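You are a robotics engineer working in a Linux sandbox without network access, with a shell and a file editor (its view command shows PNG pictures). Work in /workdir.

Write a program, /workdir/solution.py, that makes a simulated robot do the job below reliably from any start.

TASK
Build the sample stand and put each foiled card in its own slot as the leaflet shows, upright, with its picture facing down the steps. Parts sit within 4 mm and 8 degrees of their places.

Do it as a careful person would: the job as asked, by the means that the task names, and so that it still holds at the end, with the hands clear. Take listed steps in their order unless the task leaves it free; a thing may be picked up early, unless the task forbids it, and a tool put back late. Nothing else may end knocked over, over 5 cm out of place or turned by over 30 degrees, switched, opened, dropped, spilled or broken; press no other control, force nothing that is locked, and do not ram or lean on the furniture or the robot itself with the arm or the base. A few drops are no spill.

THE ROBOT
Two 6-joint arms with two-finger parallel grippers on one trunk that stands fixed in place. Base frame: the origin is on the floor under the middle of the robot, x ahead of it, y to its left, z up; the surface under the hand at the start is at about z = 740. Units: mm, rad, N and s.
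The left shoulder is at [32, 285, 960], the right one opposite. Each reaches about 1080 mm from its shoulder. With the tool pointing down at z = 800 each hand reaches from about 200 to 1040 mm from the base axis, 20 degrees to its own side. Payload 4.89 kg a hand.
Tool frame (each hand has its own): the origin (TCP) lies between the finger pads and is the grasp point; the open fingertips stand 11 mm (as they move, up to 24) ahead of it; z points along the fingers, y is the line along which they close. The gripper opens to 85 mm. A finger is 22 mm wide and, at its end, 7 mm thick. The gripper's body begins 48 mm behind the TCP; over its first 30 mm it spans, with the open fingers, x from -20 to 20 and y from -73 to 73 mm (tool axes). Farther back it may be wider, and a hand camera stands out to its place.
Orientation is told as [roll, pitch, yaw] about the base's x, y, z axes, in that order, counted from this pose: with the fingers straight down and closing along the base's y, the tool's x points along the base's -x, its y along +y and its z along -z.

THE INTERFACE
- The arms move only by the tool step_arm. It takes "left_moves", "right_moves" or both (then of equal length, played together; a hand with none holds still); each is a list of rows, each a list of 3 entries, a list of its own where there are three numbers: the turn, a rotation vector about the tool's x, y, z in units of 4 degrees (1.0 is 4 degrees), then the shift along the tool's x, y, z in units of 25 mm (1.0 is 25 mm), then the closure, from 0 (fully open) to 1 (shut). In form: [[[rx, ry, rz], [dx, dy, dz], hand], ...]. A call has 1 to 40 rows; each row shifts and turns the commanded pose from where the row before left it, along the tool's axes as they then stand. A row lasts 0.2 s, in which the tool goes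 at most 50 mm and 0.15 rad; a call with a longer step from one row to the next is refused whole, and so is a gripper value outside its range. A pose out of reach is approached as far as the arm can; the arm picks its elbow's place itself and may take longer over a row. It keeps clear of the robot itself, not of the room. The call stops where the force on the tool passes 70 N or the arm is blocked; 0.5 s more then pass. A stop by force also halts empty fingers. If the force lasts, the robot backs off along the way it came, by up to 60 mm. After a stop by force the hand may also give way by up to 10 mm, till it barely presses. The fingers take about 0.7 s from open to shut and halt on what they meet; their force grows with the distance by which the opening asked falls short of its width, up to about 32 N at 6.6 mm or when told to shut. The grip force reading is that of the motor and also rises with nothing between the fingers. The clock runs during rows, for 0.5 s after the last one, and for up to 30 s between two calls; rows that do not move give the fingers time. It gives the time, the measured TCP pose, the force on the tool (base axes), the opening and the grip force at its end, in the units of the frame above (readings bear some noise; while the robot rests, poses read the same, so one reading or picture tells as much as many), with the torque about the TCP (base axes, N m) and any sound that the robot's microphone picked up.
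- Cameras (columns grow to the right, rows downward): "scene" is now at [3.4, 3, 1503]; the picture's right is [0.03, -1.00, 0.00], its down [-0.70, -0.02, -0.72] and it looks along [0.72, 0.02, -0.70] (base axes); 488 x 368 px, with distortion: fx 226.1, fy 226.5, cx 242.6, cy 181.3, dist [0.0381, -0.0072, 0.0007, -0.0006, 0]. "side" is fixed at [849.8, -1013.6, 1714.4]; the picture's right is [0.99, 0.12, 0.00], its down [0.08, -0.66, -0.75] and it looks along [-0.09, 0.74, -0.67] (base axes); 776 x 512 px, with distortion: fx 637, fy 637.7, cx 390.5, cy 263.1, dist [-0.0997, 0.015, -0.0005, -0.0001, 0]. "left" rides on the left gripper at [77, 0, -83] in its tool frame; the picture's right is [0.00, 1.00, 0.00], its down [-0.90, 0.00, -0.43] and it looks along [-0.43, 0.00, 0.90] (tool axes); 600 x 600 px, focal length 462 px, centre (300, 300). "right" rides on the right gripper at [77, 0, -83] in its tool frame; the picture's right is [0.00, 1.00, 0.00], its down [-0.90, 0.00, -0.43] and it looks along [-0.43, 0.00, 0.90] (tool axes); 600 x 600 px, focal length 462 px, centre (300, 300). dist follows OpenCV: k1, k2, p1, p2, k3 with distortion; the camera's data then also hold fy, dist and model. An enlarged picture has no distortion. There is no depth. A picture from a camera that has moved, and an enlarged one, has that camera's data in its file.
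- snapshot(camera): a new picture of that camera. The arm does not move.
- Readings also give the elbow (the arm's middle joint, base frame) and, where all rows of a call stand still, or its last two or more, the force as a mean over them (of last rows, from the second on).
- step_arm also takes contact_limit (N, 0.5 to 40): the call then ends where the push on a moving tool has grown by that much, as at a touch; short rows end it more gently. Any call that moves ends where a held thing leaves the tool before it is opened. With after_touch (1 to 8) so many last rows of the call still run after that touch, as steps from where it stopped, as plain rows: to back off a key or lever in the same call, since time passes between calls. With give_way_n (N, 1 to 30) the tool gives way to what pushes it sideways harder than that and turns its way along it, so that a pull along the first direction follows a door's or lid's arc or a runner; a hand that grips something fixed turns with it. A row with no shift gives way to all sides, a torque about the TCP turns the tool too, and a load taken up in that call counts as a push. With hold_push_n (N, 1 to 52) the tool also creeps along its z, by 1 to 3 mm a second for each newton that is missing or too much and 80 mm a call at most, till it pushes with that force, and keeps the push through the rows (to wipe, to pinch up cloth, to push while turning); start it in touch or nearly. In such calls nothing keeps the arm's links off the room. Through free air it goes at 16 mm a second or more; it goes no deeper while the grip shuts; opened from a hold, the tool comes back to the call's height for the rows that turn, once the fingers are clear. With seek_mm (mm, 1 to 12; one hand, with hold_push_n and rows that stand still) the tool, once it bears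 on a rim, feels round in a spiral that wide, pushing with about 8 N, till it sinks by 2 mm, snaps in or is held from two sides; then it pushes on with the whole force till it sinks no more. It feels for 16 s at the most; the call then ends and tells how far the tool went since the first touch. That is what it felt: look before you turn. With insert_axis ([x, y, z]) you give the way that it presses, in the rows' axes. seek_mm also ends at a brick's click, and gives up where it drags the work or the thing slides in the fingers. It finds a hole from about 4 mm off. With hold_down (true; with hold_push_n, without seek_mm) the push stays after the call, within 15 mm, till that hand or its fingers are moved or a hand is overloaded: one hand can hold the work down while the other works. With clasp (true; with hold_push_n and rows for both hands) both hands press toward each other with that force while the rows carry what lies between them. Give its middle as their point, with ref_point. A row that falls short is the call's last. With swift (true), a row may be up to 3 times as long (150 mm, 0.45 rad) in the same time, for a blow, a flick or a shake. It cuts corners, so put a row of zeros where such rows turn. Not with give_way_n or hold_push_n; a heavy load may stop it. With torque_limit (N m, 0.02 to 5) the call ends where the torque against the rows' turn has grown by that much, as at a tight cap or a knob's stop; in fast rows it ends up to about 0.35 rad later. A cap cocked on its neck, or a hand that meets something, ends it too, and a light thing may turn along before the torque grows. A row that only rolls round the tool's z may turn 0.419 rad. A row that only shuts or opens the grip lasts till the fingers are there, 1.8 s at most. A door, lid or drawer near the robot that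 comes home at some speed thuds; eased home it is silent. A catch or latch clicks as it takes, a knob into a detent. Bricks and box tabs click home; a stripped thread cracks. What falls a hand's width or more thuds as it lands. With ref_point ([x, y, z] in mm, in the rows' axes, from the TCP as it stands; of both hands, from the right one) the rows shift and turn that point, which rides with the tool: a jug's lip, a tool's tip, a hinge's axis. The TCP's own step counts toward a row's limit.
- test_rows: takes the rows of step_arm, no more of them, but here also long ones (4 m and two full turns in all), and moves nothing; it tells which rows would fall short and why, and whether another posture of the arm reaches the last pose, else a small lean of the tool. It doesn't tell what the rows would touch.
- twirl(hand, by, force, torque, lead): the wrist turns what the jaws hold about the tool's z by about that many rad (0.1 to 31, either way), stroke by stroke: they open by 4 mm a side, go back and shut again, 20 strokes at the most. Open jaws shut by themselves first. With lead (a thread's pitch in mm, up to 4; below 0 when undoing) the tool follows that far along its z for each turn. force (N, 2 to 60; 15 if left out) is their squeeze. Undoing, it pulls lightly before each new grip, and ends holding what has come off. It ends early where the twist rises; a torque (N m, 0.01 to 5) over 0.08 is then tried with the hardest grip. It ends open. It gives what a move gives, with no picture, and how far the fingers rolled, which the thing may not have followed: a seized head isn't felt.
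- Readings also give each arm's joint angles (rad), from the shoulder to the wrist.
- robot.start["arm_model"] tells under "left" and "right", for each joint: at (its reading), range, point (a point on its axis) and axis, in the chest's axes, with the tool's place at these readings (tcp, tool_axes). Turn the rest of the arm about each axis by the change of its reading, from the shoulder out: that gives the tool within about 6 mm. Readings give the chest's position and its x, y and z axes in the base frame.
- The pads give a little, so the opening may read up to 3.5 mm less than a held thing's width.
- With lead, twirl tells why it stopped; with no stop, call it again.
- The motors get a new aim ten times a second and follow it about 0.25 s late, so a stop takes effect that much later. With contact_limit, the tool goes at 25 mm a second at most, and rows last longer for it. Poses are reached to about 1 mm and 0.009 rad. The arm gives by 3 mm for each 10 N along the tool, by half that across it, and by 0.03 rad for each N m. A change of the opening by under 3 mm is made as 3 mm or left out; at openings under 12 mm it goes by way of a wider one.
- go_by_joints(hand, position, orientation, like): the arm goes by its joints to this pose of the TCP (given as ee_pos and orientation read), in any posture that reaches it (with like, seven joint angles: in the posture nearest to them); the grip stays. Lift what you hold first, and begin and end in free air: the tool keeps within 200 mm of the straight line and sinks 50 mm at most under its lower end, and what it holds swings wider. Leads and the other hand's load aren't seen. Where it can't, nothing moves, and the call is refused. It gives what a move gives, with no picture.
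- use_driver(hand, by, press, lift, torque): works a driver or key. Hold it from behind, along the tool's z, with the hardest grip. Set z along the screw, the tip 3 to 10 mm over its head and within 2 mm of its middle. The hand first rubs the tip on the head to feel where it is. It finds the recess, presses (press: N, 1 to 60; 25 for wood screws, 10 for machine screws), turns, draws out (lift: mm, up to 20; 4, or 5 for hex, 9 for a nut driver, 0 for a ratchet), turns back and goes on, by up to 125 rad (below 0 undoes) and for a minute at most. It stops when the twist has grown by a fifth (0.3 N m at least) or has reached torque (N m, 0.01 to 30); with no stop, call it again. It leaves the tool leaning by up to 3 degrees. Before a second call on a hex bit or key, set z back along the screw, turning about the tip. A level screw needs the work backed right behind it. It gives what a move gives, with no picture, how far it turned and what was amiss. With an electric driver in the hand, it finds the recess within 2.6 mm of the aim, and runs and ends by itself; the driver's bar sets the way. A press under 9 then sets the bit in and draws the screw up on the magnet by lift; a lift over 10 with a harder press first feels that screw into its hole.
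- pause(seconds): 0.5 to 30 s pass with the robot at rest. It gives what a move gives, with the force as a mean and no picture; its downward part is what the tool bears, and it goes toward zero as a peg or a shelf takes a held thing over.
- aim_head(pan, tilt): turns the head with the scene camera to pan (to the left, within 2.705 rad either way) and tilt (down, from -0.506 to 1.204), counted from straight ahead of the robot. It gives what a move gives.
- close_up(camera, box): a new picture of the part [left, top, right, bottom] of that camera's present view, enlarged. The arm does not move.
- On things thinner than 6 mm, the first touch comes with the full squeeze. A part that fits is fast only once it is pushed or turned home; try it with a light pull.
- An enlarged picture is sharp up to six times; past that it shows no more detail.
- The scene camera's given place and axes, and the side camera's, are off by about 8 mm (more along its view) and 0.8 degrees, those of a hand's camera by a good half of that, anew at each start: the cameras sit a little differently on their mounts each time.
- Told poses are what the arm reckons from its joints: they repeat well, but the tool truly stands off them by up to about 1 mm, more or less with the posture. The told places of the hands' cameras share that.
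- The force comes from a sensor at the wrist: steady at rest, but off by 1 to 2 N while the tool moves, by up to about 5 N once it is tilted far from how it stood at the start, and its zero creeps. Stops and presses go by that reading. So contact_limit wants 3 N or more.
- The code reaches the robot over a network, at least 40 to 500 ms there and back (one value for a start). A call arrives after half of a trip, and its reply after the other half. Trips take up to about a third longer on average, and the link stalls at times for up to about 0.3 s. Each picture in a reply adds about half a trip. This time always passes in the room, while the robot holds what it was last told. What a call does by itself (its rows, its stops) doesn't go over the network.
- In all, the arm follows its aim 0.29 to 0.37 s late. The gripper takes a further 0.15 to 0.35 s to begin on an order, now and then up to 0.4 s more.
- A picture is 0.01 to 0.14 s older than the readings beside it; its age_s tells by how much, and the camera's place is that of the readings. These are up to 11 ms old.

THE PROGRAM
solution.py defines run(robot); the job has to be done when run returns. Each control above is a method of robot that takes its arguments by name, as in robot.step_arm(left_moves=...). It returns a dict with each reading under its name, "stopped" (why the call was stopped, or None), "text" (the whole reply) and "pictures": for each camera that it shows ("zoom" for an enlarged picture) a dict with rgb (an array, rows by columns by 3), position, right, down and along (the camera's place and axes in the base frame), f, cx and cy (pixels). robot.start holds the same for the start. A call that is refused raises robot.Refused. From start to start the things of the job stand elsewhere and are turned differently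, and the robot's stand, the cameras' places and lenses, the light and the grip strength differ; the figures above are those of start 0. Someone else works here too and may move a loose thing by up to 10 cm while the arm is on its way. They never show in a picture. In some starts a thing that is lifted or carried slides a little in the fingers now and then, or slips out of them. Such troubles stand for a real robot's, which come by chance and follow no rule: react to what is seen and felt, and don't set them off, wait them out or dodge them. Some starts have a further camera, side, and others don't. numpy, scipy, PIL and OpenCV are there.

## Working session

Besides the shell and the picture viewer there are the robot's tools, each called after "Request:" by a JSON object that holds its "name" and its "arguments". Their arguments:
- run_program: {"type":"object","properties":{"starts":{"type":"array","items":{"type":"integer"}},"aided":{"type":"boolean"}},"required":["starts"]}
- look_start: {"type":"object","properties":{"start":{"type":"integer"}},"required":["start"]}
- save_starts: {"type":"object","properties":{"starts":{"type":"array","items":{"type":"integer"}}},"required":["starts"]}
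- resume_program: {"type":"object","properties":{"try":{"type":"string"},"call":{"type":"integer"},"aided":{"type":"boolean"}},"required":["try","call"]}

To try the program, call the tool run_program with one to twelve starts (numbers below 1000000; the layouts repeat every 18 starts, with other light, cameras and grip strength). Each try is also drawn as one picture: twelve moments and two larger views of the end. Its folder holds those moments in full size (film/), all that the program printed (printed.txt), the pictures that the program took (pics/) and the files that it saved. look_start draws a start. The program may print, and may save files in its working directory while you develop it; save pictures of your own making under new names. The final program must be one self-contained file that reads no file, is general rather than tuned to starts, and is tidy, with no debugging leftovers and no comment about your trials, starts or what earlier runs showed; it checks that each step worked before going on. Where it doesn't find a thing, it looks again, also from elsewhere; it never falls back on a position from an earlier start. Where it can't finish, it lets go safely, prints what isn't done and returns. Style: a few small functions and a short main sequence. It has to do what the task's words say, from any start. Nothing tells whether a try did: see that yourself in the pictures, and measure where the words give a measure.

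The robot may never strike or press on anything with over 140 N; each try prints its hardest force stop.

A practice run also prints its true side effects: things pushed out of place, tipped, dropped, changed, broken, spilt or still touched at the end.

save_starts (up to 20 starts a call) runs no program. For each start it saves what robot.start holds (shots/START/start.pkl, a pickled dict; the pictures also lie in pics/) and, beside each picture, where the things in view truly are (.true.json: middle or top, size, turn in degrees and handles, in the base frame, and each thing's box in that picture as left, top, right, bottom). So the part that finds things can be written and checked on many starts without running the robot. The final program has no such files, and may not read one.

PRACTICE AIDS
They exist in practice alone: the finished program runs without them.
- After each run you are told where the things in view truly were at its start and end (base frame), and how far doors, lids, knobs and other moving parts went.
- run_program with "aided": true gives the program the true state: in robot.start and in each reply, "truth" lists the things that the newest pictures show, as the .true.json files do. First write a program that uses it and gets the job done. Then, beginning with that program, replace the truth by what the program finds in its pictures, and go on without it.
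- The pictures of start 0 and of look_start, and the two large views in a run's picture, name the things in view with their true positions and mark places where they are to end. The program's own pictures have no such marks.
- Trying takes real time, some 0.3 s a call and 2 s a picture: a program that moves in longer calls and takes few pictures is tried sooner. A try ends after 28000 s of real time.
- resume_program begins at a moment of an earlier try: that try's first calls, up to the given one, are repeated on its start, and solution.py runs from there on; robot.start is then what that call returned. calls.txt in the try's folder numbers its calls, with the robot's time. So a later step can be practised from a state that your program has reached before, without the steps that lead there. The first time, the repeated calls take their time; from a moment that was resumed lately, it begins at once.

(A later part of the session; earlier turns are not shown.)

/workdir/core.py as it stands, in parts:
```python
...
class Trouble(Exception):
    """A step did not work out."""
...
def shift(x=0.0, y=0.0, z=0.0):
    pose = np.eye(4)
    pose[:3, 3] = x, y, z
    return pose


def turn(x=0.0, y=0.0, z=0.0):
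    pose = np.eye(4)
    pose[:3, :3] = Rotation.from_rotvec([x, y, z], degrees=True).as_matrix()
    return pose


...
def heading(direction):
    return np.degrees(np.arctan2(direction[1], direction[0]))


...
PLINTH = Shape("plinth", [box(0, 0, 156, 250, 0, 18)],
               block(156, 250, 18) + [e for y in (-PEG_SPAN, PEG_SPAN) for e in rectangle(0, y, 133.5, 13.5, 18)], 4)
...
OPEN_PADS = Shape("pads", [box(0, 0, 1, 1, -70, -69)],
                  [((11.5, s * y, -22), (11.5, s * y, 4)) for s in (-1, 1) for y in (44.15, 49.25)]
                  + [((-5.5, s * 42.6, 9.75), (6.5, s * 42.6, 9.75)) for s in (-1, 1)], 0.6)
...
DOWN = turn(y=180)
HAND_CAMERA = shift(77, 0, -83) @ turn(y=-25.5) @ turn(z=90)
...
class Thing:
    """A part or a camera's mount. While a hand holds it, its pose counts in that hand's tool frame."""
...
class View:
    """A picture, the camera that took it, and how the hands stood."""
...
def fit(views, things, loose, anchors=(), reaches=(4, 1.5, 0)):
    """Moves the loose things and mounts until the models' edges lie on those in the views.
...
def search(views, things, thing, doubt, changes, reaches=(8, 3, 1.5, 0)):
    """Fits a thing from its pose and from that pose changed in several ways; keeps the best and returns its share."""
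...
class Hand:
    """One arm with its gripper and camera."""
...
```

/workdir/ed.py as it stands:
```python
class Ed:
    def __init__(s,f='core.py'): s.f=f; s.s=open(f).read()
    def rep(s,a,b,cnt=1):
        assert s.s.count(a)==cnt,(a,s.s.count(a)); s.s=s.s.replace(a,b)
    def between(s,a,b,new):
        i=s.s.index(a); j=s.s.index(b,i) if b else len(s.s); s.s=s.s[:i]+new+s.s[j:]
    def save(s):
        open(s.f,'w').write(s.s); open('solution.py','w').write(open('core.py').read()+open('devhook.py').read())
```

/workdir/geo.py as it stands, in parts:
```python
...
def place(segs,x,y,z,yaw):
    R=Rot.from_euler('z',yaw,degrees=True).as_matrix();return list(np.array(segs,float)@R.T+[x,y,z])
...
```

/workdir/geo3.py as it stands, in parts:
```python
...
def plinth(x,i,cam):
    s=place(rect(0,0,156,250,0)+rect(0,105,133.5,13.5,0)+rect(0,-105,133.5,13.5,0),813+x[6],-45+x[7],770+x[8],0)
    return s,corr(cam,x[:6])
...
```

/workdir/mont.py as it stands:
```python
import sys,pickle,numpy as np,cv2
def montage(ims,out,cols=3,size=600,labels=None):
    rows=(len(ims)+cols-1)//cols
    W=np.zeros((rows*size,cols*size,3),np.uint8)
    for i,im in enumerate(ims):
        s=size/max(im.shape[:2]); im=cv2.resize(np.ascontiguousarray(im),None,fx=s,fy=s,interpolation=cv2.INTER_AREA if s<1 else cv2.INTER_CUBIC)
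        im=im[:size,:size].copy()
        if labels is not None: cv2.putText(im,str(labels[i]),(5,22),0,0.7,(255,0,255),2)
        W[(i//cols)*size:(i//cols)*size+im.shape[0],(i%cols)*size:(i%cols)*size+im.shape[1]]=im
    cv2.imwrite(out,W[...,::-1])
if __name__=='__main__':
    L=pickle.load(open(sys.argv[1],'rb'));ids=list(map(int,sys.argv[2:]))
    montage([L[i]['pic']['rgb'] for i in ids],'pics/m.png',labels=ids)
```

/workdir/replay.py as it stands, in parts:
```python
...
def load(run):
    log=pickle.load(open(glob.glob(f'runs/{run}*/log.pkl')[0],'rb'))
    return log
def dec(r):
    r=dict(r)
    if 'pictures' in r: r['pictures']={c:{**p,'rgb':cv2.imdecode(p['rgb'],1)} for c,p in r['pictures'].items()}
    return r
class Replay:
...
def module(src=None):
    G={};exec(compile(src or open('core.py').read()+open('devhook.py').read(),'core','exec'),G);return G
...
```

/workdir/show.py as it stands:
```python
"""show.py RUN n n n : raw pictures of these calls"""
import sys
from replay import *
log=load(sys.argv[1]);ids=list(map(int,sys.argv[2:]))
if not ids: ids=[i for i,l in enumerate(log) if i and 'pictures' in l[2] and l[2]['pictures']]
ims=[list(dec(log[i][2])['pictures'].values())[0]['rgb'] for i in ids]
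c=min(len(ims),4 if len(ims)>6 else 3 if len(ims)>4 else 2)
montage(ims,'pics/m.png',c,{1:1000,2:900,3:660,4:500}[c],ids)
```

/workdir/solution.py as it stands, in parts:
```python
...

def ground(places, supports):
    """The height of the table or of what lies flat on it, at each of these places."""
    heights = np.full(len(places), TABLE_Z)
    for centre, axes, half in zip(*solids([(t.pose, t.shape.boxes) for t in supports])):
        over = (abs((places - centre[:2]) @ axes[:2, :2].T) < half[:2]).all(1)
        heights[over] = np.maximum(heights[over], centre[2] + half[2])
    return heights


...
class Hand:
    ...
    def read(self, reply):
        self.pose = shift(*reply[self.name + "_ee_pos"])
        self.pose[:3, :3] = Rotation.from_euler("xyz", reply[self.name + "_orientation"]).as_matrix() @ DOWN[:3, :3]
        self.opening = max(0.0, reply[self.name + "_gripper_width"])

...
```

View /workdir/pics/m.png

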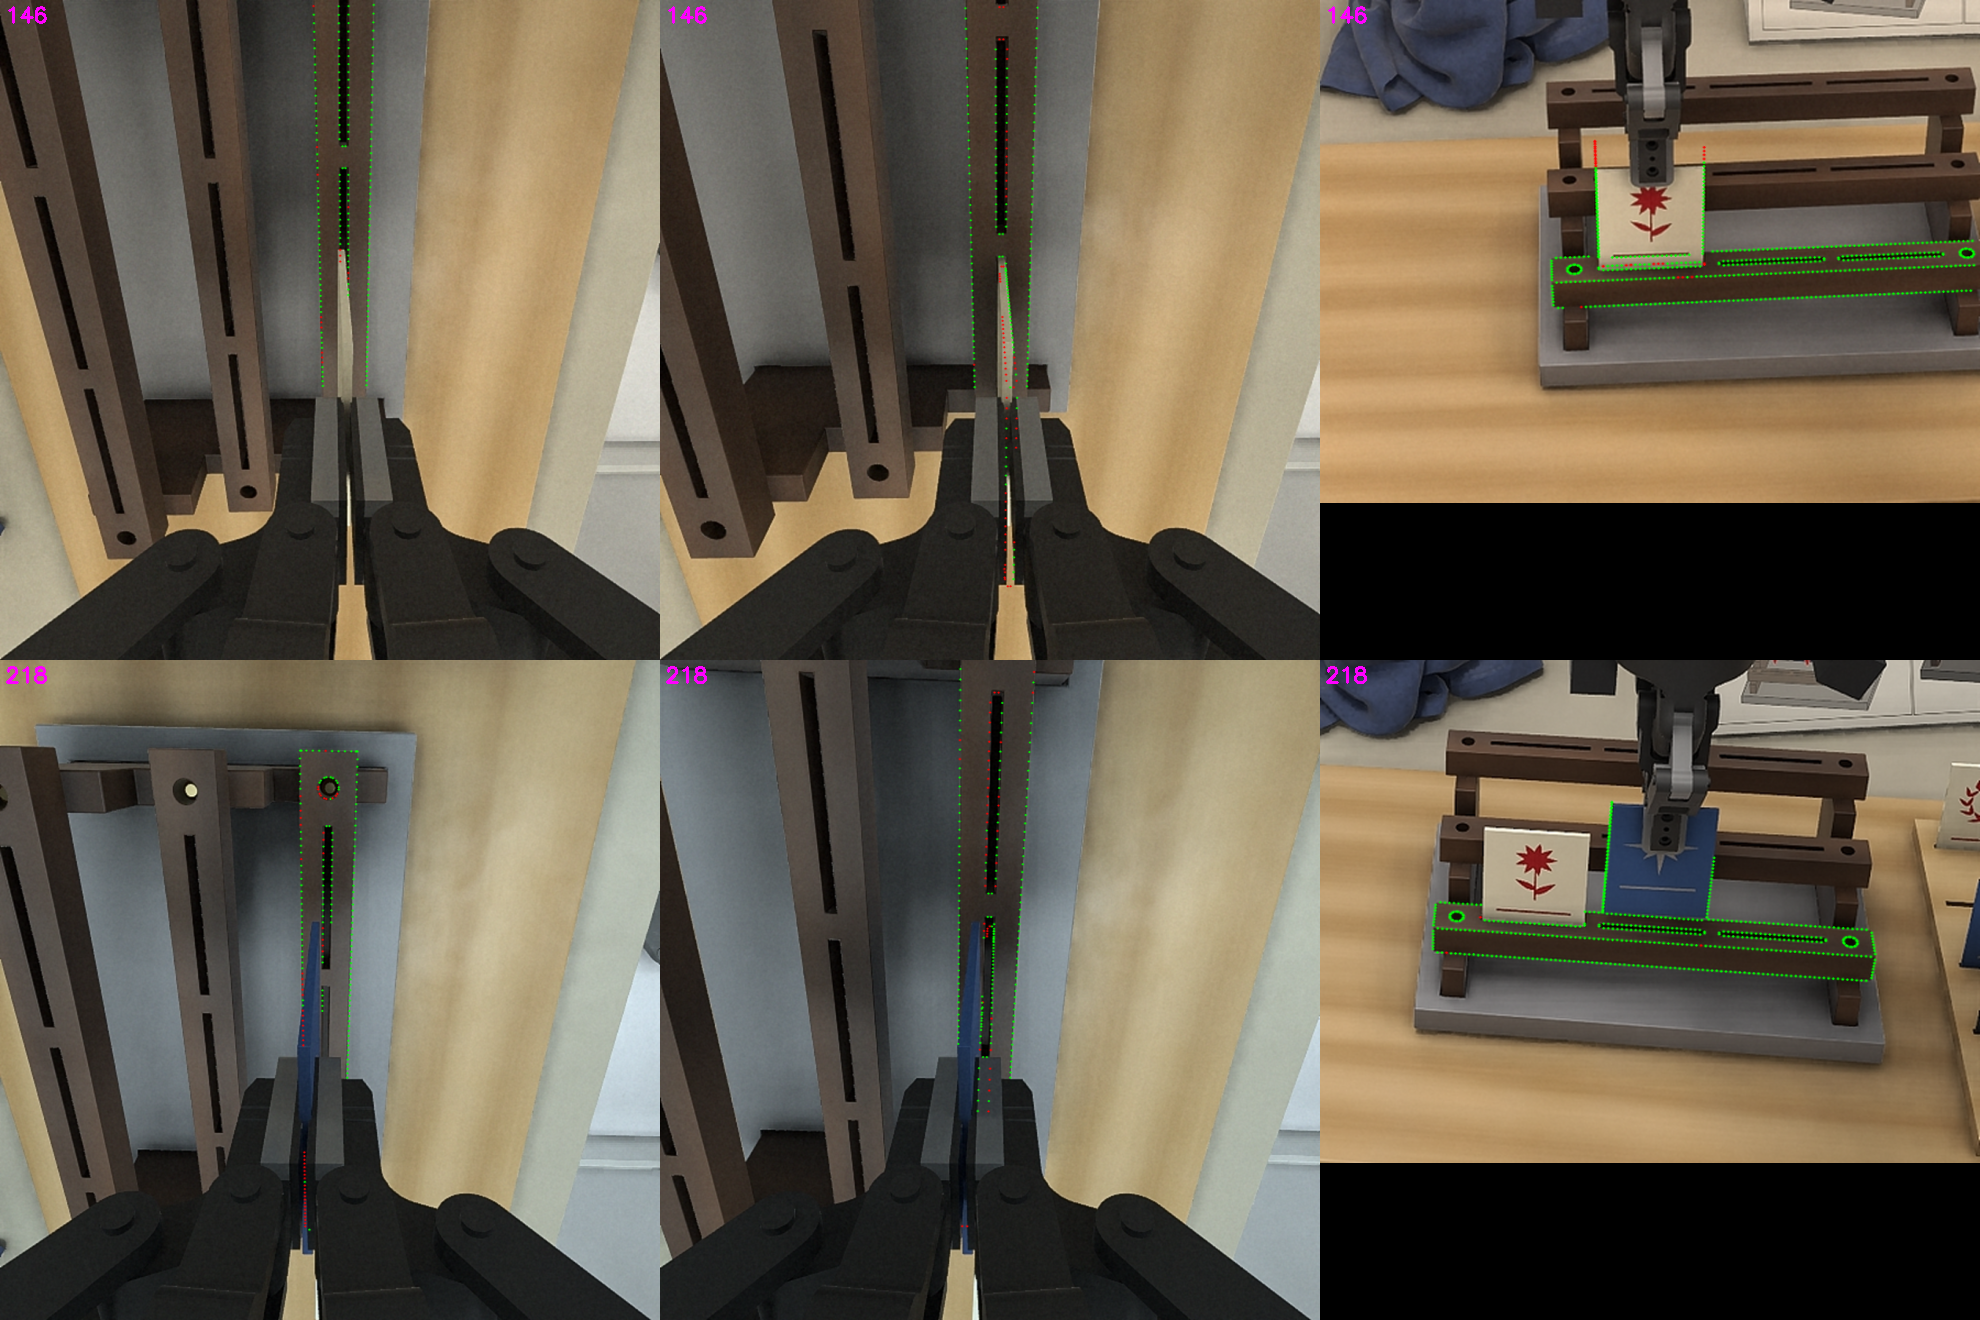

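```bash
cd /workdir && mkdir -p held && cat > extract.py <<'E'
"""extract.py RUN.. : saves the situations of measure() as plain data"""
import sys,io,contextlib
from replay import *
for run in sys.argv[1:]:
    G=module(open(f'runs/{run}/solution.py').read());rb=Replay(load(run));G['_cur'][0]=rb;out=[];nom={}
    pick,measure=G['pick'],G['measure']
    def mypick(bench,part,*a):
        try: pick(bench,part,*a)
        finally: nom[part]=(part.pose.copy(),len(rb.log))
    def mymeasure(bench,hand,part,place,views,*a):
        n=len(rb.log);before=part.pose.copy()
        things=[(t.shape.name,t.pose.copy(),t.label) for t in bench.things if t is not part]
        sup=[[t for t in bench.things if t is not part].index(s) for s in G['supports'](bench,place)]
        w=G['Bench'].watch;got=[]
        def watch(self,*a): v=w(self,*a);got.append(v.base);return v
        G['Bench'].watch=watch
        try: measure(bench,hand,part,place,views,*a)
        finally:
            G['Bench'].watch=w
            if got: out.append(dict(run=run,n=n,first=len(views)<=1,hand=hand.name,hands=[(h.pose,h.opening,h.mount.pose) for h in bench.hands],head=bench.head,headbase=got[0],
              pics=[rb.all[n][2]['pictures'],rb.all[n+1][2]['pictures']],shape=part.shape.name,label=part.label,nominal=nom[part][0],picked=nom[part][1],before=before,after=part.pose.copy(),pivot=part.pivot,things=things,sup=sup,place=place[1:]))
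    G['pick'],G['measure']=mypick,mymeasure
    try:
        with contextlib.redirect_stdout(io.StringIO()): G['_run'](rb)
    except End: pass
    pickle.dump(out,open(f'held/{run}.pkl','wb'));print(run,len(out),flush=True)
E
(OMP_NUM_THREADS=1 nohup python3 extract.py 010_start5 010_start101 010_start102 010_start103 010_start105 010_start106 008_start2 008_start8 008_start14 008_start5 > /tmp/ex.txt 2>&1 &) ; grep "search\|SURVEY [cr][ha][ei]\|fit(" runs/010_start100/printed.txt | head -28 | cut -c1-150; python3 show.py 010_start100 3 5 11 13 20; python3 - <<'E'
import pickle
log=pickle.load(open('/workdir/runs/010_start100/log.pkl','rb'))
print([i for i,l in enumerate(log[:30]) if l[2].get('pictures')])
E
```

```text
   #3 fit(1 views) board 0.63 d=6.19 5.59 0.00 0.00 -0.00 0.54 | plinth 0.99 d=-9.09 0.12 -0.00 0.00 0.00 0.62
   #9 fit(3 views) cam 0.00 d=0.22 2.08 -17.41 -0.40 -0.57 -0.33 | plinth 0.29 d=4.56 2.11 12.24 0.00 0.00 1.47
   #9 fit(3 views) cam 0.00 d=4.44 -3.53 1.28 -0.56 -1.21 0.47 | plinth 0.41 d=-0.05 -0.28 -0.21 -0.00 0.00 -0.56
   #20 fit(3 views) cam 0.00 d=1.05 1.63 6.98 0.29 -0.08 -0.05 | plinth 0.91 d=8.48 11.72 -10.13 0.00 0.00 -0.14
   #20 fit(3 views) cam 0.00 d=-1.64 -1.48 2.67 -0.07 0.28 -0.06 | plinth 0.85 d=-0.20 0.33 -2.81 0.00 0.01 0.12
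   #24 fit(10 views) board 0.47 d=9.32 -0.10 -0.40 -0.02 0.03 -0.26
   #24 fit(2 views) card 0.81 d=-0.13 0.50 0.81 0.35 0.08 0.49 | 0.81 0.96 0.95 0.96 0.95 0.83 0.92 0.95 0.91 0.26
   #24 fit(1 views) cam 0.00 d=-3.96 -1.61 10.43 0.21 -0.66 -0.35
   #24 fit(9 views) cheek 0.79 d=2.62 1.17 -0.02 -0.01 0.01 -1.26
   #24 search(9 views) cheek 0.84 d=17.22 -0.02 -0.03 0.00 -0.01 -0.10
   #24 fit(9 views) cheek 0.41 d=-11.67 1.64 -0.09 -0.14 -0.02 -0.40
   #24 fit(9 views) cheek 0.44 d=-4.96 10.64 -0.55 2.22 0.24 -0.75
   #24 fit(9 views) cheek 0.37 d=-4.02 -0.53 -0.06 7.52 0.57 -0.28
   #24 fit(9 views) cheek 0.34 d=-6.39 4.18 -0.21 -0.03 0.02 -1.80
   #24 fit(9 views) cheek 0.35 d=9.22 14.57 32.41 -7.25 -3.62 -2.88
   #24 fit(9 views) cheek 0.36 d=3.39 2.10 0.79 0.40 1.39 -3.89
   #24 fit(9 views) cheek 0.57 d=-7.16 4.06 0.40 -0.26 -0.07 -2.85
   #24 search(9 views) cheek 0.58 d=0.45 -0.11 0.39 -0.22 -0.07 -0.08
   #24 fit(9 views) cheek 0.41 d=7.45 2.34 -3.82 -2.28 -3.41 -1.92
   #24 fit(9 views) cheek 0.41 d=-5.47 1.48 0.60 4.29 0.05 -1.50
   #24 fit(9 views) rail 0.57 d=8.63 -8.64 1.75 0.00 -0.06 0.35
   #24 search(9 views) rail 0.55 d=-0.32 -0.12 0.75 0.00 0.06 0.01
   #24 fit(9 views) rail 0.75 d=7.71 -8.57 7.56 -22.09 -1.56 -0.19
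   #24 search(9 views) rail 0.76 d=0.64 -0.41 -0.18 -1.35 0.29 -0.01
   #24 fit(9 views) rail 0.22 d=0.33 20.38 0.10 -0.00 0.02 -13.25
   #24 fit(9 views) rail 0.26 d=-8.04 -5.88 -5.92 -10.57 2.56 3.80
   #24 fit(9 views) rail 0.29 d=0.67 1.88 1.16 -2.79 7.13 -0.09
   #24 fit(9 views) rail 0.44 d=14.05 2.96 -0.05 -0.00 0.02 4.93
[0, 3, 5, 7, 9, 11, 13, 16, 18, 20, 22, 24, 25, 27]
```

View /workdir/pics/m.png

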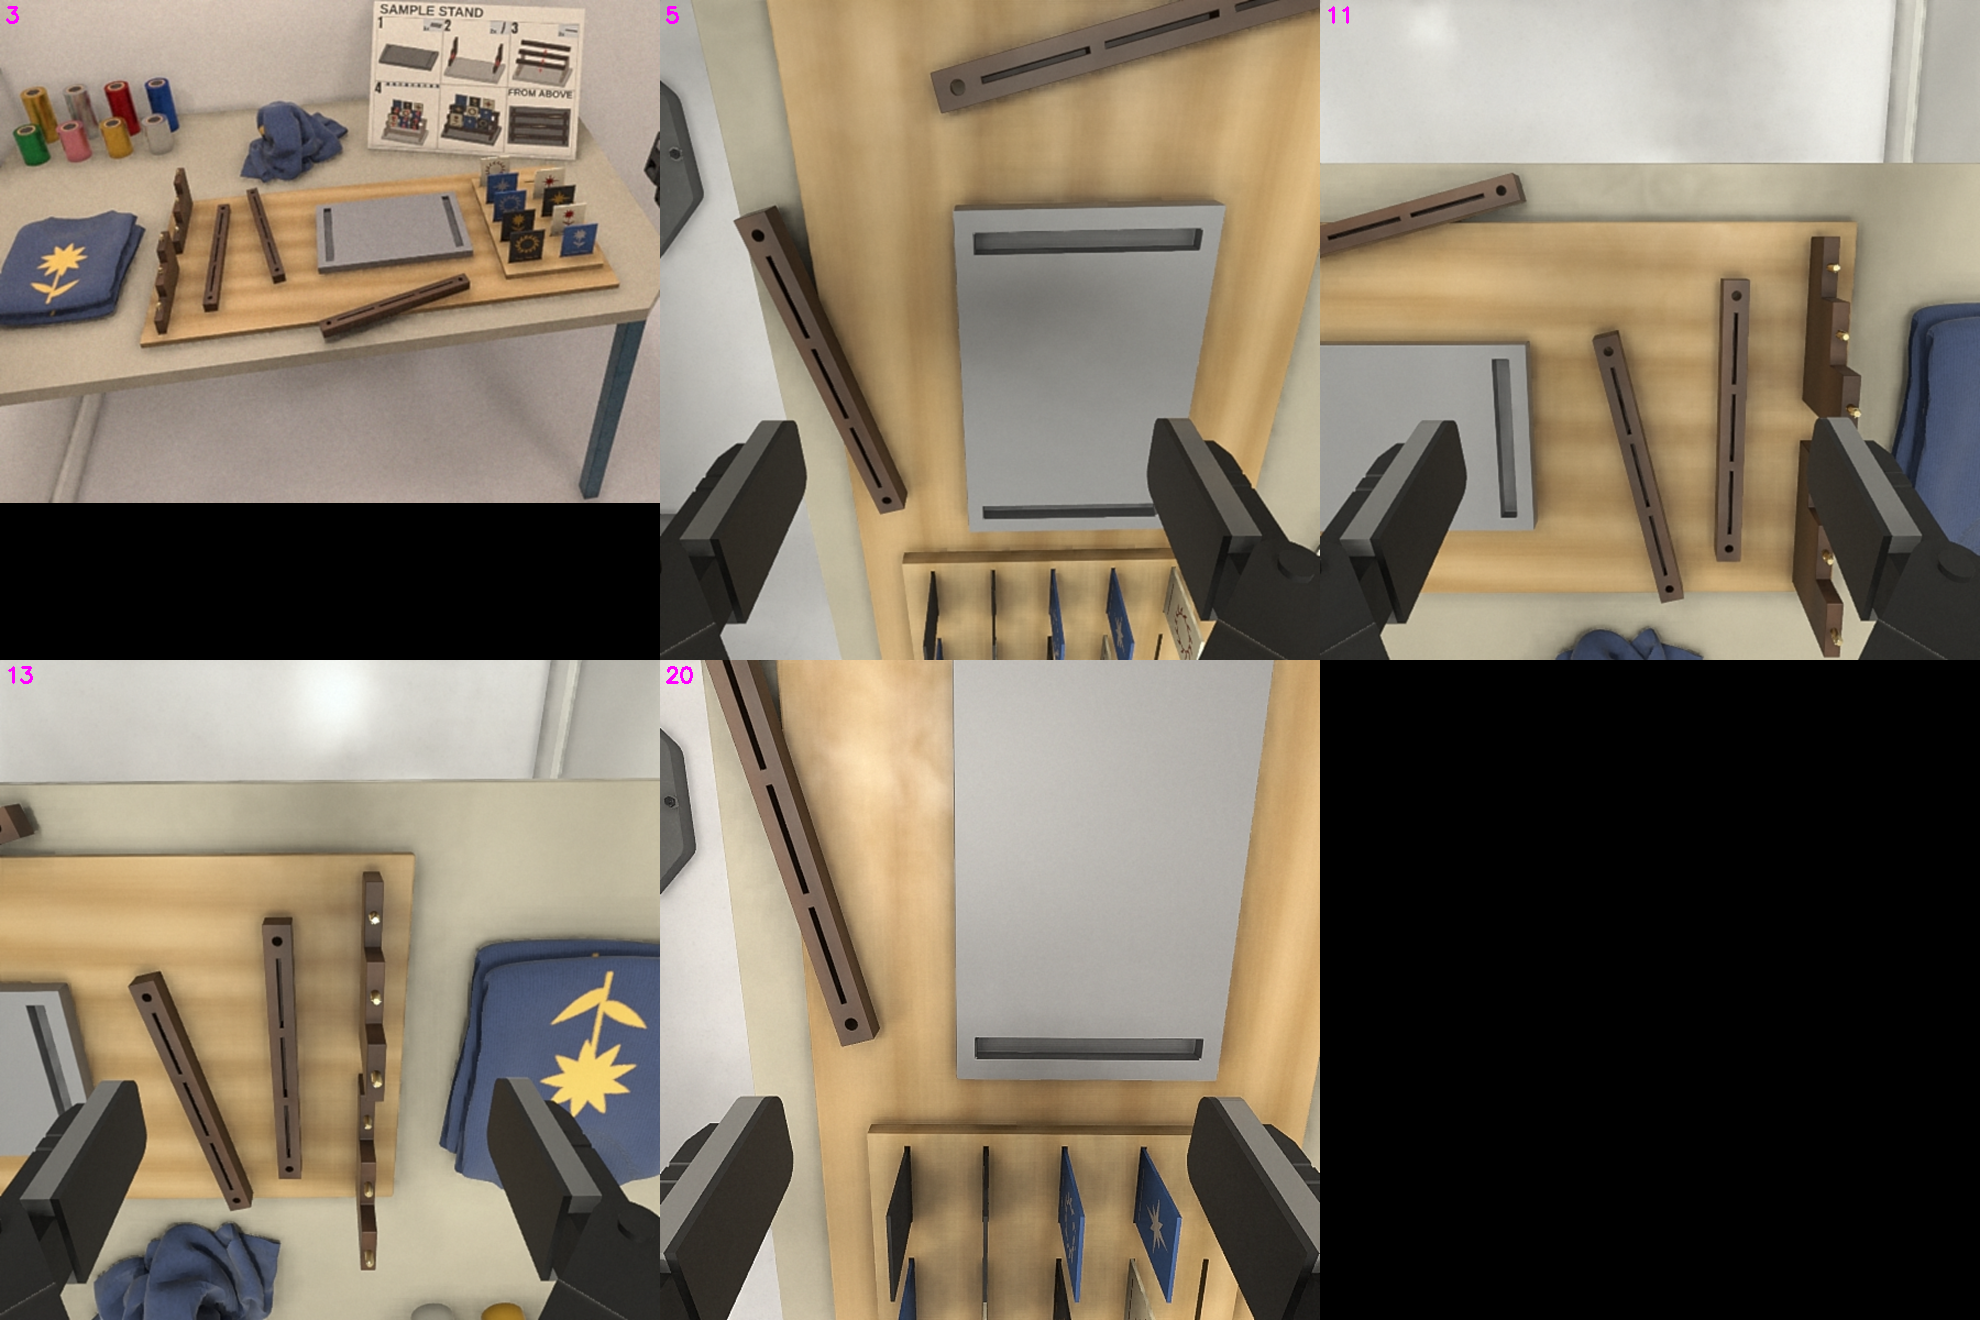

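```bash
cd /workdir && for r in runs/008_* runs/010_*; do echo $r; grep "#9 fit\|#20 fit" $r/printed.txt | cut -c20-130; done 2>&1 | awk 'NR%5==1{printf "%s\n",$0;next}{print}' | sed -e 's/0.00 d=//' | grep -A4 "107\|start14\|start2\|103\|105" | head -32; cat /tmp/ex.txt
```

```text
runs/008_start14
cam -1.07 5.49 -0.96 0.08 -0.24 -0.35 | plinth 0.67 d=-4.26 2.52 0.96 0.00 0.00 0.31
cam 1.91 -2.01 -0.10 -0.32 -0.33 0.40 | plinth 0.66 d=-0.52 -0.30 -0.32 0.00 0.00 -0.49
 cam -2.89 -3.29 -2.07 0.16 0.18 -0.89 | plinth 0.91 d=-0.86 12.30 -0.31 0.00 0.00 0.22
 cam 1.03 0.20 0.50 0.05 -0.17 0.29 | plinth 0.92 d=0.43 -0.32 -0.49 0.00 0.00 -0.31
runs/008_start2
cam -2.23 0.87 0.65 -0.37 0.35 0.13 | plinth 0.93 d=6.65 9.69 1.96 0.00 0.00 -0.22
cam 0.66 -0.86 2.52 0.02 -0.12 0.09 | plinth 0.93 d=-0.07 -0.30 -2.58 0.01 0.00 -0.12
 cam 2.40 0.34 -7.50 0.01 -0.40 0.27 | plinth 0.74 d=0.14 -1.35 3.81 0.00 0.00 -0.23
 cam 0.44 0.87 1.00 0.37 -0.04 -0.15 | plinth 0.85 d=-0.43 0.30 -3.00 -0.01 0.00 0.14
--
runs/010_start103
cam -0.80 2.37 -9.20 0.14 0.01 0.15 | plinth 0.94 d=-2.42 -22.22 4.31 -0.00 0.00 -0.69
cam 0.04 -1.66 4.11 0.00 -0.01 -0.27 | plinth 0.90 d=0.41 -0.06 -4.50 -0.00 0.00 0.27
 cam -0.69 1.23 2.19 0.57 -0.43 0.04 | plinth 0.92 d=0.13 -0.02 -0.99 0.01 0.01 -0.05
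 cam -0.88 0.41 -0.38 0.04 0.13 0.04 | plinth 0.93 d=-0.01 -0.07 0.40 -0.00 0.01 -0.04
runs/010_start105
cam -0.77 3.46 -9.49 0.25 0.29 0.18 | plinth 0.92 d=3.67 -17.58 3.70 -0.00 -0.00 1.38
cam 1.17 -2.38 3.91 -0.13 -0.21 0.10 | plinth 0.90 d=-0.21 -0.41 -4.11 -0.01 0.00 -0.13
 cam -1.09 -1.12 -11.03 -0.03 -0.44 -0.00 | plinth 0.85 d=0.12 -0.44 2.60 0.00 0.00 -0.46
 cam -1.79 -0.99 2.03 -0.02 0.30 -0.32 | plinth 0.85 d=-0.36 0.48 -2.21 0.00 0.00 0.37
--
runs/010_start107
cam -2.15 1.11 3.72 0.20 -0.24 -0.18 | plinth 0.32 d=-7.53 -1.40 -3.02 -0.00 0.00 0.56
cam 1.05 -0.12 -4.98 -0.41 -0.20 -0.15 | plinth 0.46 d=-6.78 0.40 6.15 -0.01 -0.00 0.02
 cam 2.70 6.03 -3.24 -0.36 -0.07 -0.54 | plinth 0.92 d=-0.76 16.56 -5.31 0.00 0.00 -0.18
 cam -1.01 -0.05 -0.95 -0.08 0.15 0.25 | plinth 0.92 d=0.16 -0.25 1.19 0.01 0.01 -0.22
```

```bash
cd /workdir && python3 - <<'E'
from ed import Ed
e=Ed()
e.between('def search(','# ---------------------------------------------------------------- finding things','''def search(views, things, loose, changes, reaches=(8, 3, 1.5, 0), anchors=()):
    """Fits once for each change to the first loose thing's starting pose; keeps the best fit and returns its share."""
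    thing, first, results = next(iter(loose)), [item.pose for item in loose], []
    for change in changes:
        thing.pose = first[0] @ shift(*thing.pivot) @ change @ shift(*-thing.pivot)
        share = fit(views, things, loose, anchors, reaches)[thing]
        results.append((share - 0.03 * bool(results), [item.pose for item in loose]))
        for item, pose in zip(loose, first):
            item.pose = pose
    share, poses = max(results, key=lambda result: result[0])
    for item, pose in zip(loose, poses):
        item.pose = pose
    return share


''')
e.save()
E
cat > tcal.py <<'E'
import sys,time
from replay import *
G=module(open('core.py').read());globals().update({k:v for k,v in G.items() if not k.startswith('__')})
np.set_printoptions(precision=2,suppress=True,linewidth=170)
rng=np.random.default_rng(1)
def setup(run,name):
    log=load(run);hands=[Hand(log[0][2],n) for n in('left','right')];h=hands[name=='right'];views=[]
    ids=[i for i,l in enumerate(log[:22]) if l[0]=='snapshot' and l[1]['camera']==name][:3]
    for i in ids:
        for x in hands:x.read(log[i-1][2])
        views.append(View(dec(log[i][2])['pictures'][name],h.pose,h.mount,hands))
    side=h.side
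    guess=views[1].base@inv(shift(-130,side*40,230)@DOWN)
    return h,views,shift(*guess[:2,3],752)@turn(z=heading(guess[:2,0]))
if __name__=='__main__':
  for run in sys.argv[1:]:
    for name in('left','right'):
        h,views,guess=setup(run,name);out=[]
        for k in range(3):
            t0=time.process_time()
            h.mount.pose=HAND_CAMERA;plinth=Thing(PLINTH,guess@shift(*rng.uniform(-15,15,2)*(k>0))@turn(z=rng.uniform(-1.5,1.5)*(k>0)))
            pads=Thing(OPEN_PADS,np.eye(4),h)
            search(views,[plinth],{plinth:(30,30,2,.02,.02,4)},[shift(x,y) for x in(0,-24,24) for y in(0,-24,24)],(16,8,4))
            loose={plinth:(10,10,3,.02,.02,3),h.mount:(4,4,4,.6,.6,.6)}
            s=search(views,[plinth,pads],loose,[shift(x,y) for x,y in((0,0),(-6,0),(6,0),(0,-6),(0,6))],(10,6,3,1.5,0),[pads])
            d=inv(HAND_CAMERA)@h.mount.pose
            out.append('%.2f %s z%.1f'%(s,np.round(d[:3,3],1),plinth.pose[2,3]))
        print(run,name,' | '.join(out),'%.1fs'%(time.process_time()-t0),flush=True)
E
OMP_NUM_THREADS=1 python3 tcal.py 010_start100 010_start107 008_start14 010_start105 008_start2; cat /tmp/ex.txt
```

```text
010_start100 left 0.81 [ 1.9  2.5 -4.5] z747.5 | 0.60 [ 1.5  2.4 -4.3] z747.3 | 0.81 [ 1.9  2.5 -4.5] z747.5 2.0s
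010_start100 right 0.65 [-1.3  9.1 -5.9] z759.5 | 0.85 [-0.7  4.9 -0. ] z761.2 | 0.84 [-0.6  4.7  0.6] z760.6 2.0s
010_start107 left 0.77 [-2.4  1.6 -3.5] z748.5 | 0.76 [-2.3  1.6 -3.4] z748.4 | 0.77 [-2.4  1.6 -3.5] z748.5 2.0s
010_start107 right 0.88 [ 1.7  6.  -4.2] z750.8 | 0.91 [ 1.7  6.  -4.2] z750.9 | 0.91 [ 1.7  6.  -4.2] z750.9 2.0s
008_start14 left 0.92 [ 0.8  3.4 -1. ] z752.7 | 0.92 [ 0.8  3.4 -1. ] z752.7 | 0.92 [ 0.8  3.4 -1. ] z752.7 1.9s
008_start14 right 0.91 [-1.8 -3.1 -1.6] z751.9 | 0.91 [-1.8 -3.1 -1.6] z751.9 | 0.92 [-1.8 -3.1 -1.6] z751.9 2.2s
010_start105 left 0.90 [ 0.4  1.1 -5.6] z751.6 | 0.90 [ 0.4  1.1 -5.6] z751.6 | 0.90 [ 0.4  1.1 -5.6] z751.6 2.0s
010_start105 right 0.63 [-0.3  0.7 -4.1] z746.4 | 0.62 [-0.1  0.7 -3.9] z746.1 | 0.62 [-0.   0.6 -3.8] z746.1 1.9s
008_start2 left 0.93 [-1.5  0.   3.2] z751.4 | 0.93 [-1.5  0.   3.2] z751.4 | 0.93 [-1.5  0.   3.2] z751.4 1.9s
008_start2 right 0.85 [ 2.8  1.2 -6.5] z752.2 | 0.84 [ 2.8  1.2 -6.5] z752.2 | 0.85 [ 2.8  1.2 -6.5] z752.2 1.7s
010_start5 20
```

```bash
cd /workdir && python3 - <<'E'
s=open('tcal.py').read()
i=s.index("            search(views,[plinth],");j=s.index("            d=inv(")
s=s[:i]+'''            loose={plinth:(30,30,.01,.02,.02,4),h.mount:(4,4,6,.6,.6,.6)}
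            search(views,[plinth],loose,[shift(x,y) for x in(0,-24,24) for y in(0,-24,24)],(20,12,6,3))
            s0=search(views,[plinth],loose,[shift(x,y) for x,y in((0,0),(-7,0),(7,0),(0,-7),(0,7))],(6,3,1.5,0));m0=(inv(HAND_CAMERA)@h.mount.pose)[:3,3]
            s=fit(views,[plinth,pads],{plinth:(3,3,1,.02,.02,1),h.mount:(2,2,2,.4,.4,.4)},[pads],(4,2,1,0))
            if k==0: out.append('%.2f %s pads %.2f'%(s0,np.round(m0,1),s[pads]))
            s=s[plinth]
'''+s[j:]
open('tcal.py','w').write(s)
E
OMP_NUM_THREADS=1 python3 tcal.py 010_start100 010_start107 008_start14 010_start105 008_start2 010_start101 010_start102 010_start103 010_start106 008_start8 008_start5 006_start9 004_start0| cut -c5-; cat /tmp/ex.txt
```

```text
start100 left 0.94 [ 3.   1.1 -8.3] pads 0.97 | 0.93 [ 3.1  0.3 -7.5] z751.3 | 0.93 [ 3.1  0.3 -7.5] z751.3 | 0.93 [ 3.1  0.3 -7.5] z751.3 1.5s
start100 right 0.90 [1.1 1.1 8.7] pads 0.99 | 0.85 [-0.6  0.1  9.6] z751.1 | 0.85 [-0.6  0.1  9.6] z751.1 | 0.85 [-0.6  0.1  9.6] z751.1 1.5s
start107 left 0.93 [-4.7 -0.2 -6.8] pads 0.99 | 0.93 [-4.3 -0.4 -6.9] z752.1 | 0.93 [-4.3 -0.4 -6.9] z752.1 | 0.93 [-4.3 -0.4 -6.9] z752.1 1.5s
start107 right 0.95 [ 2.8  6.8 -5.2] pads 0.99 | 0.92 [ 1.7  6.  -4.2] z751.1 | 0.92 [ 1.7  6.  -4.2] z751.1 | 0.92 [ 1.7  6.  -4.2] z751.1 1.6s
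start14 left 0.89 [-1.8  3.4 -0.5] pads 1.00 | 0.92 [ 0.8  3.4 -1. ] z752.7 | 0.92 [ 0.8  3.4 -1. ] z752.7 | 0.92 [ 0.8  3.4 -1. ] z752.7 1.6s
start14 right 0.90 [-3.6 -3.3 -1.9] pads 1.00 | 0.91 [-1.9 -3.1 -1.6] z751.9 | 0.91 [-1.9 -3.1 -1.6] z751.9 | 0.91 [-1.9 -3.1 -1.6] z751.9 1.7s
start105 left 0.91 [-0.5  2.5 -6.4] pads 0.99 | 0.90 [ 0.4  1.1 -5.6] z751.6 | 0.90 [ 0.4  1.1 -5.6] z751.6 | 0.90 [ 0.4  1.1 -5.6] z751.6 1.7s
start105 right 0.82 [-1.1 -1.8 -9.2] pads 1.00 | 0.85 [-2.9 -2.1 -9. ] z752.0 | 0.85 [-2.9 -2.1 -9. ] z751.9 | 0.85 [-2.9 -2.1 -9. ] z752.0 1.6s
start2 left 0.93 [-2.5  0.3  2.5] pads 1.00 | 0.93 [-1.6  0.   3.2] z751.4 | 0.93 [-1.6  0.   3.2] z751.4 | 0.93 [-1.6  0.   3.2] z751.4 1.7s
start2 right 0.85 [ 4.6  1.3 -6.5] pads 0.99 | 0.85 [ 2.9  1.2 -6.5] z752.1 | 0.85 [ 2.9  1.2 -6.5] z752.1 | 0.85 [ 2.9  1.2 -6.5] z752.1 1.6s
start101 left 0.94 [-2.1 -1.   0.8] pads 1.00 | 0.94 [-1.1 -0.9  0.6] z752.3 | 0.94 [-1.1 -0.9  0.6] z752.3 | 0.94 [-1.1 -0.9  0.6] z752.3 1.6s
start101 right 0.90 [0.  3.2 0.1] pads 0.99 | 0.90 [-1.2  2.7  0.1] z752.1 | 0.90 [-1.2  2.7  0.1] z752.1 | 0.90 [-1.2  2.7  0.1] z752.1 1.7s
start102 left 0.93 [-2.4  4.  -2.6] pads 1.00 | 0.93 [-0.7  3.4 -2.2] z751.7 | 0.93 [-0.7  3.4 -2.2] z751.7 | 0.93 [-0.7  3.4 -2.2] z751.7 1.7s
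start102 right 0.91 [-1.  -0.4 -0.5] pads 1.00 | 0.89 [-3.2 -0.7 -0.9] z752.7 | 0.89 [-3.2 -0.7 -0.9] z752.7 | 0.89 [-3.2 -0.7 -0.9] z752.7 1.6s
start103 left 0.91 [-0.6  1.3 -5.6] pads 0.99 | 0.90 [-0.7  0.7 -5.1] z751.8 | 0.90 [-0.7  0.7 -5.1] z751.8 | 0.90 [-0.7  0.7 -5.1] z751.8 1.6s
start103 right 0.94 [-0.7  1.7  1.1] pads 0.99 | 0.93 [-1.6  1.6  1.8] z751.3 | 0.93 [-1.6  1.6  1.8] z751.3 | 0.93 [-1.6  1.6  1.8] z751.3 1.6s
start106 left 0.96 [-0.9  3.9 -2.8] pads 0.97 | 0.96 [-0.9  3.7 -2.3] z751.5 | 0.96 [-0.9  3.7 -2.3] z751.5 | 0.96 [-0.9  3.7 -2.3] z751.5 1.8s
start106 right 0.89 [ 3.9 -0.3  1.5] pads 0.99 | 0.89 [ 4.6 -0.2  1.7] z752.0 | 0.89 [ 4.6 -0.2  1.7] z752.0 | 0.89 [ 4.6 -0.2  1.7] z752.0 1.9s
start8 left 0.90 [ 3.8 -2.8  1.7] pads 0.99 | 0.90 [ 4.6 -2.5  1.4] z752.4 | 0.90 [ 4.6 -2.5  1.4] z752.4 | 0.90 [ 4.6 -2.5  1.4] z752.4 1.6s
start8 right 0.89 [-2.5  4.3  4.4] pads 1.00 | 0.90 [-2.4  4.3  4.4] z752.0 | 0.90 [-2.4  4.3  4.4] z752.0 | 0.90 [-2.4  4.3  4.4] z752.0 1.8s
start5 left 0.95 [ 1.5  1.8 -8.1] pads 1.00 | 0.94 [ 0.4  1.9 -7.9] z751.9 | 0.94 [ 0.4  1.9 -7.9] z751.9 | 0.94 [ 0.4  1.9 -7.9] z751.9 1.7s
start5 right 0.94 [-4.7  6.2 -1.5] pads 1.00 | 0.91 [-6.1  5.7 -1.5] z752.0 | 0.91 [-6.1  5.7 -1.5] z752.0 | 0.91 [-6.1  5.7 -1.5] z752.0 1.6s
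start9 left 0.95 [-0.3 -0.4  0.2] pads 1.00 | 0.94 [ 0.6 -1.   1.1] z751.2 | 0.94 [ 0.6 -1.   1.1] z751.2 | 0.94 [ 0.6 -1.   1.1] z751.2 1.9s
start9 right 0.90 [ 1.9 -1.  -3. ] pads 0.99 | 0.90 [ 1.8 -1.1 -2.4] z751.3 | 0.90 [ 1.8 -1.1 -2.4] z751.3 | 0.90 [ 1.8 -1.1 -2.4] z751.3 1.7s
start0 left 0.92 [0.5 0.9 0.3] pads 0.99 | 0.93 [-0.5  0.9  0.4] z752.1 | 0.93 [-0.5  0.9  0.4] z752.1 | 0.93 [-0.5  0.9  0.4] z752.1 1.6s
start0 right 0.90 [-0.8  2.3  1.6] pads 1.00 | 0.91 [-1.4  2.1  1.9] z751.7 | 0.91 [-1.4  2.1  1.9] z751.7 | 0.91 [-1.4  2.1  1.9] z751.7 1.5s
010_start5 20
010_start101 28
010_start102 22
```

```bash
cd /workdir && python3 - <<'E'
from ed import Ed
e=Ed()
e.between('    pads = Thing(OPEN_PADS, np.eye(4), hand)','def identify','''    plinth, pads = bench.plinth, Thing(OPEN_PADS, np.eye(4), hand)
    board = inv(plinth.pose) @ bench.board.pose
    hand.mount.pose = HAND_CAMERA
    loose = {plinth: (30, 30, 0.01, 0.02, 0.02, 4), hand.mount: (4, 4, 6, 0.6, 0.6, 0.6)}
    search(views, [plinth], loose, around(24), (20, 12, 6, 3))
    search(views, [plinth], loose, around(7), (6, 3, 1.5, 0))
    loose = {plinth: (3, 3, 1, 0.02, 0.02, 1), hand.mount: (2, 2, 2, 0.4, 0.4, 0.4)}
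    if min(fit(views, [plinth, pads], loose, [pads], (4, 2, 1, 0)).values()) < 0.65:
        raise Trouble("the plinth was not recognised")
    bench.board.pose = plinth.pose @ board
    return views


''')
e.rep('''def search(views, things, loose, changes, reaches=(8, 3, 1.5, 0), anchors=()):''','''def around(step):
    return [shift(x, y) for x in (0, -step, step) for y in (0, -step, step)]


def search(views, things, loose, changes, reaches=(8, 3, 1.5, 0)):''')
e.rep("share = fit(views, things, loose, anchors, reaches)[thing]","share = fit(views, things, loose, reaches=reaches)[thing]")
e.save()
E
sleep 420; cat /tmp/ex.txt
```

```text
010_start5 20
010_start101 28
010_start102 22
010_start103 32
010_start105 30
010_start106 26
008_start2 36
008_start8 30
008_start14 28
008_start5 24
```

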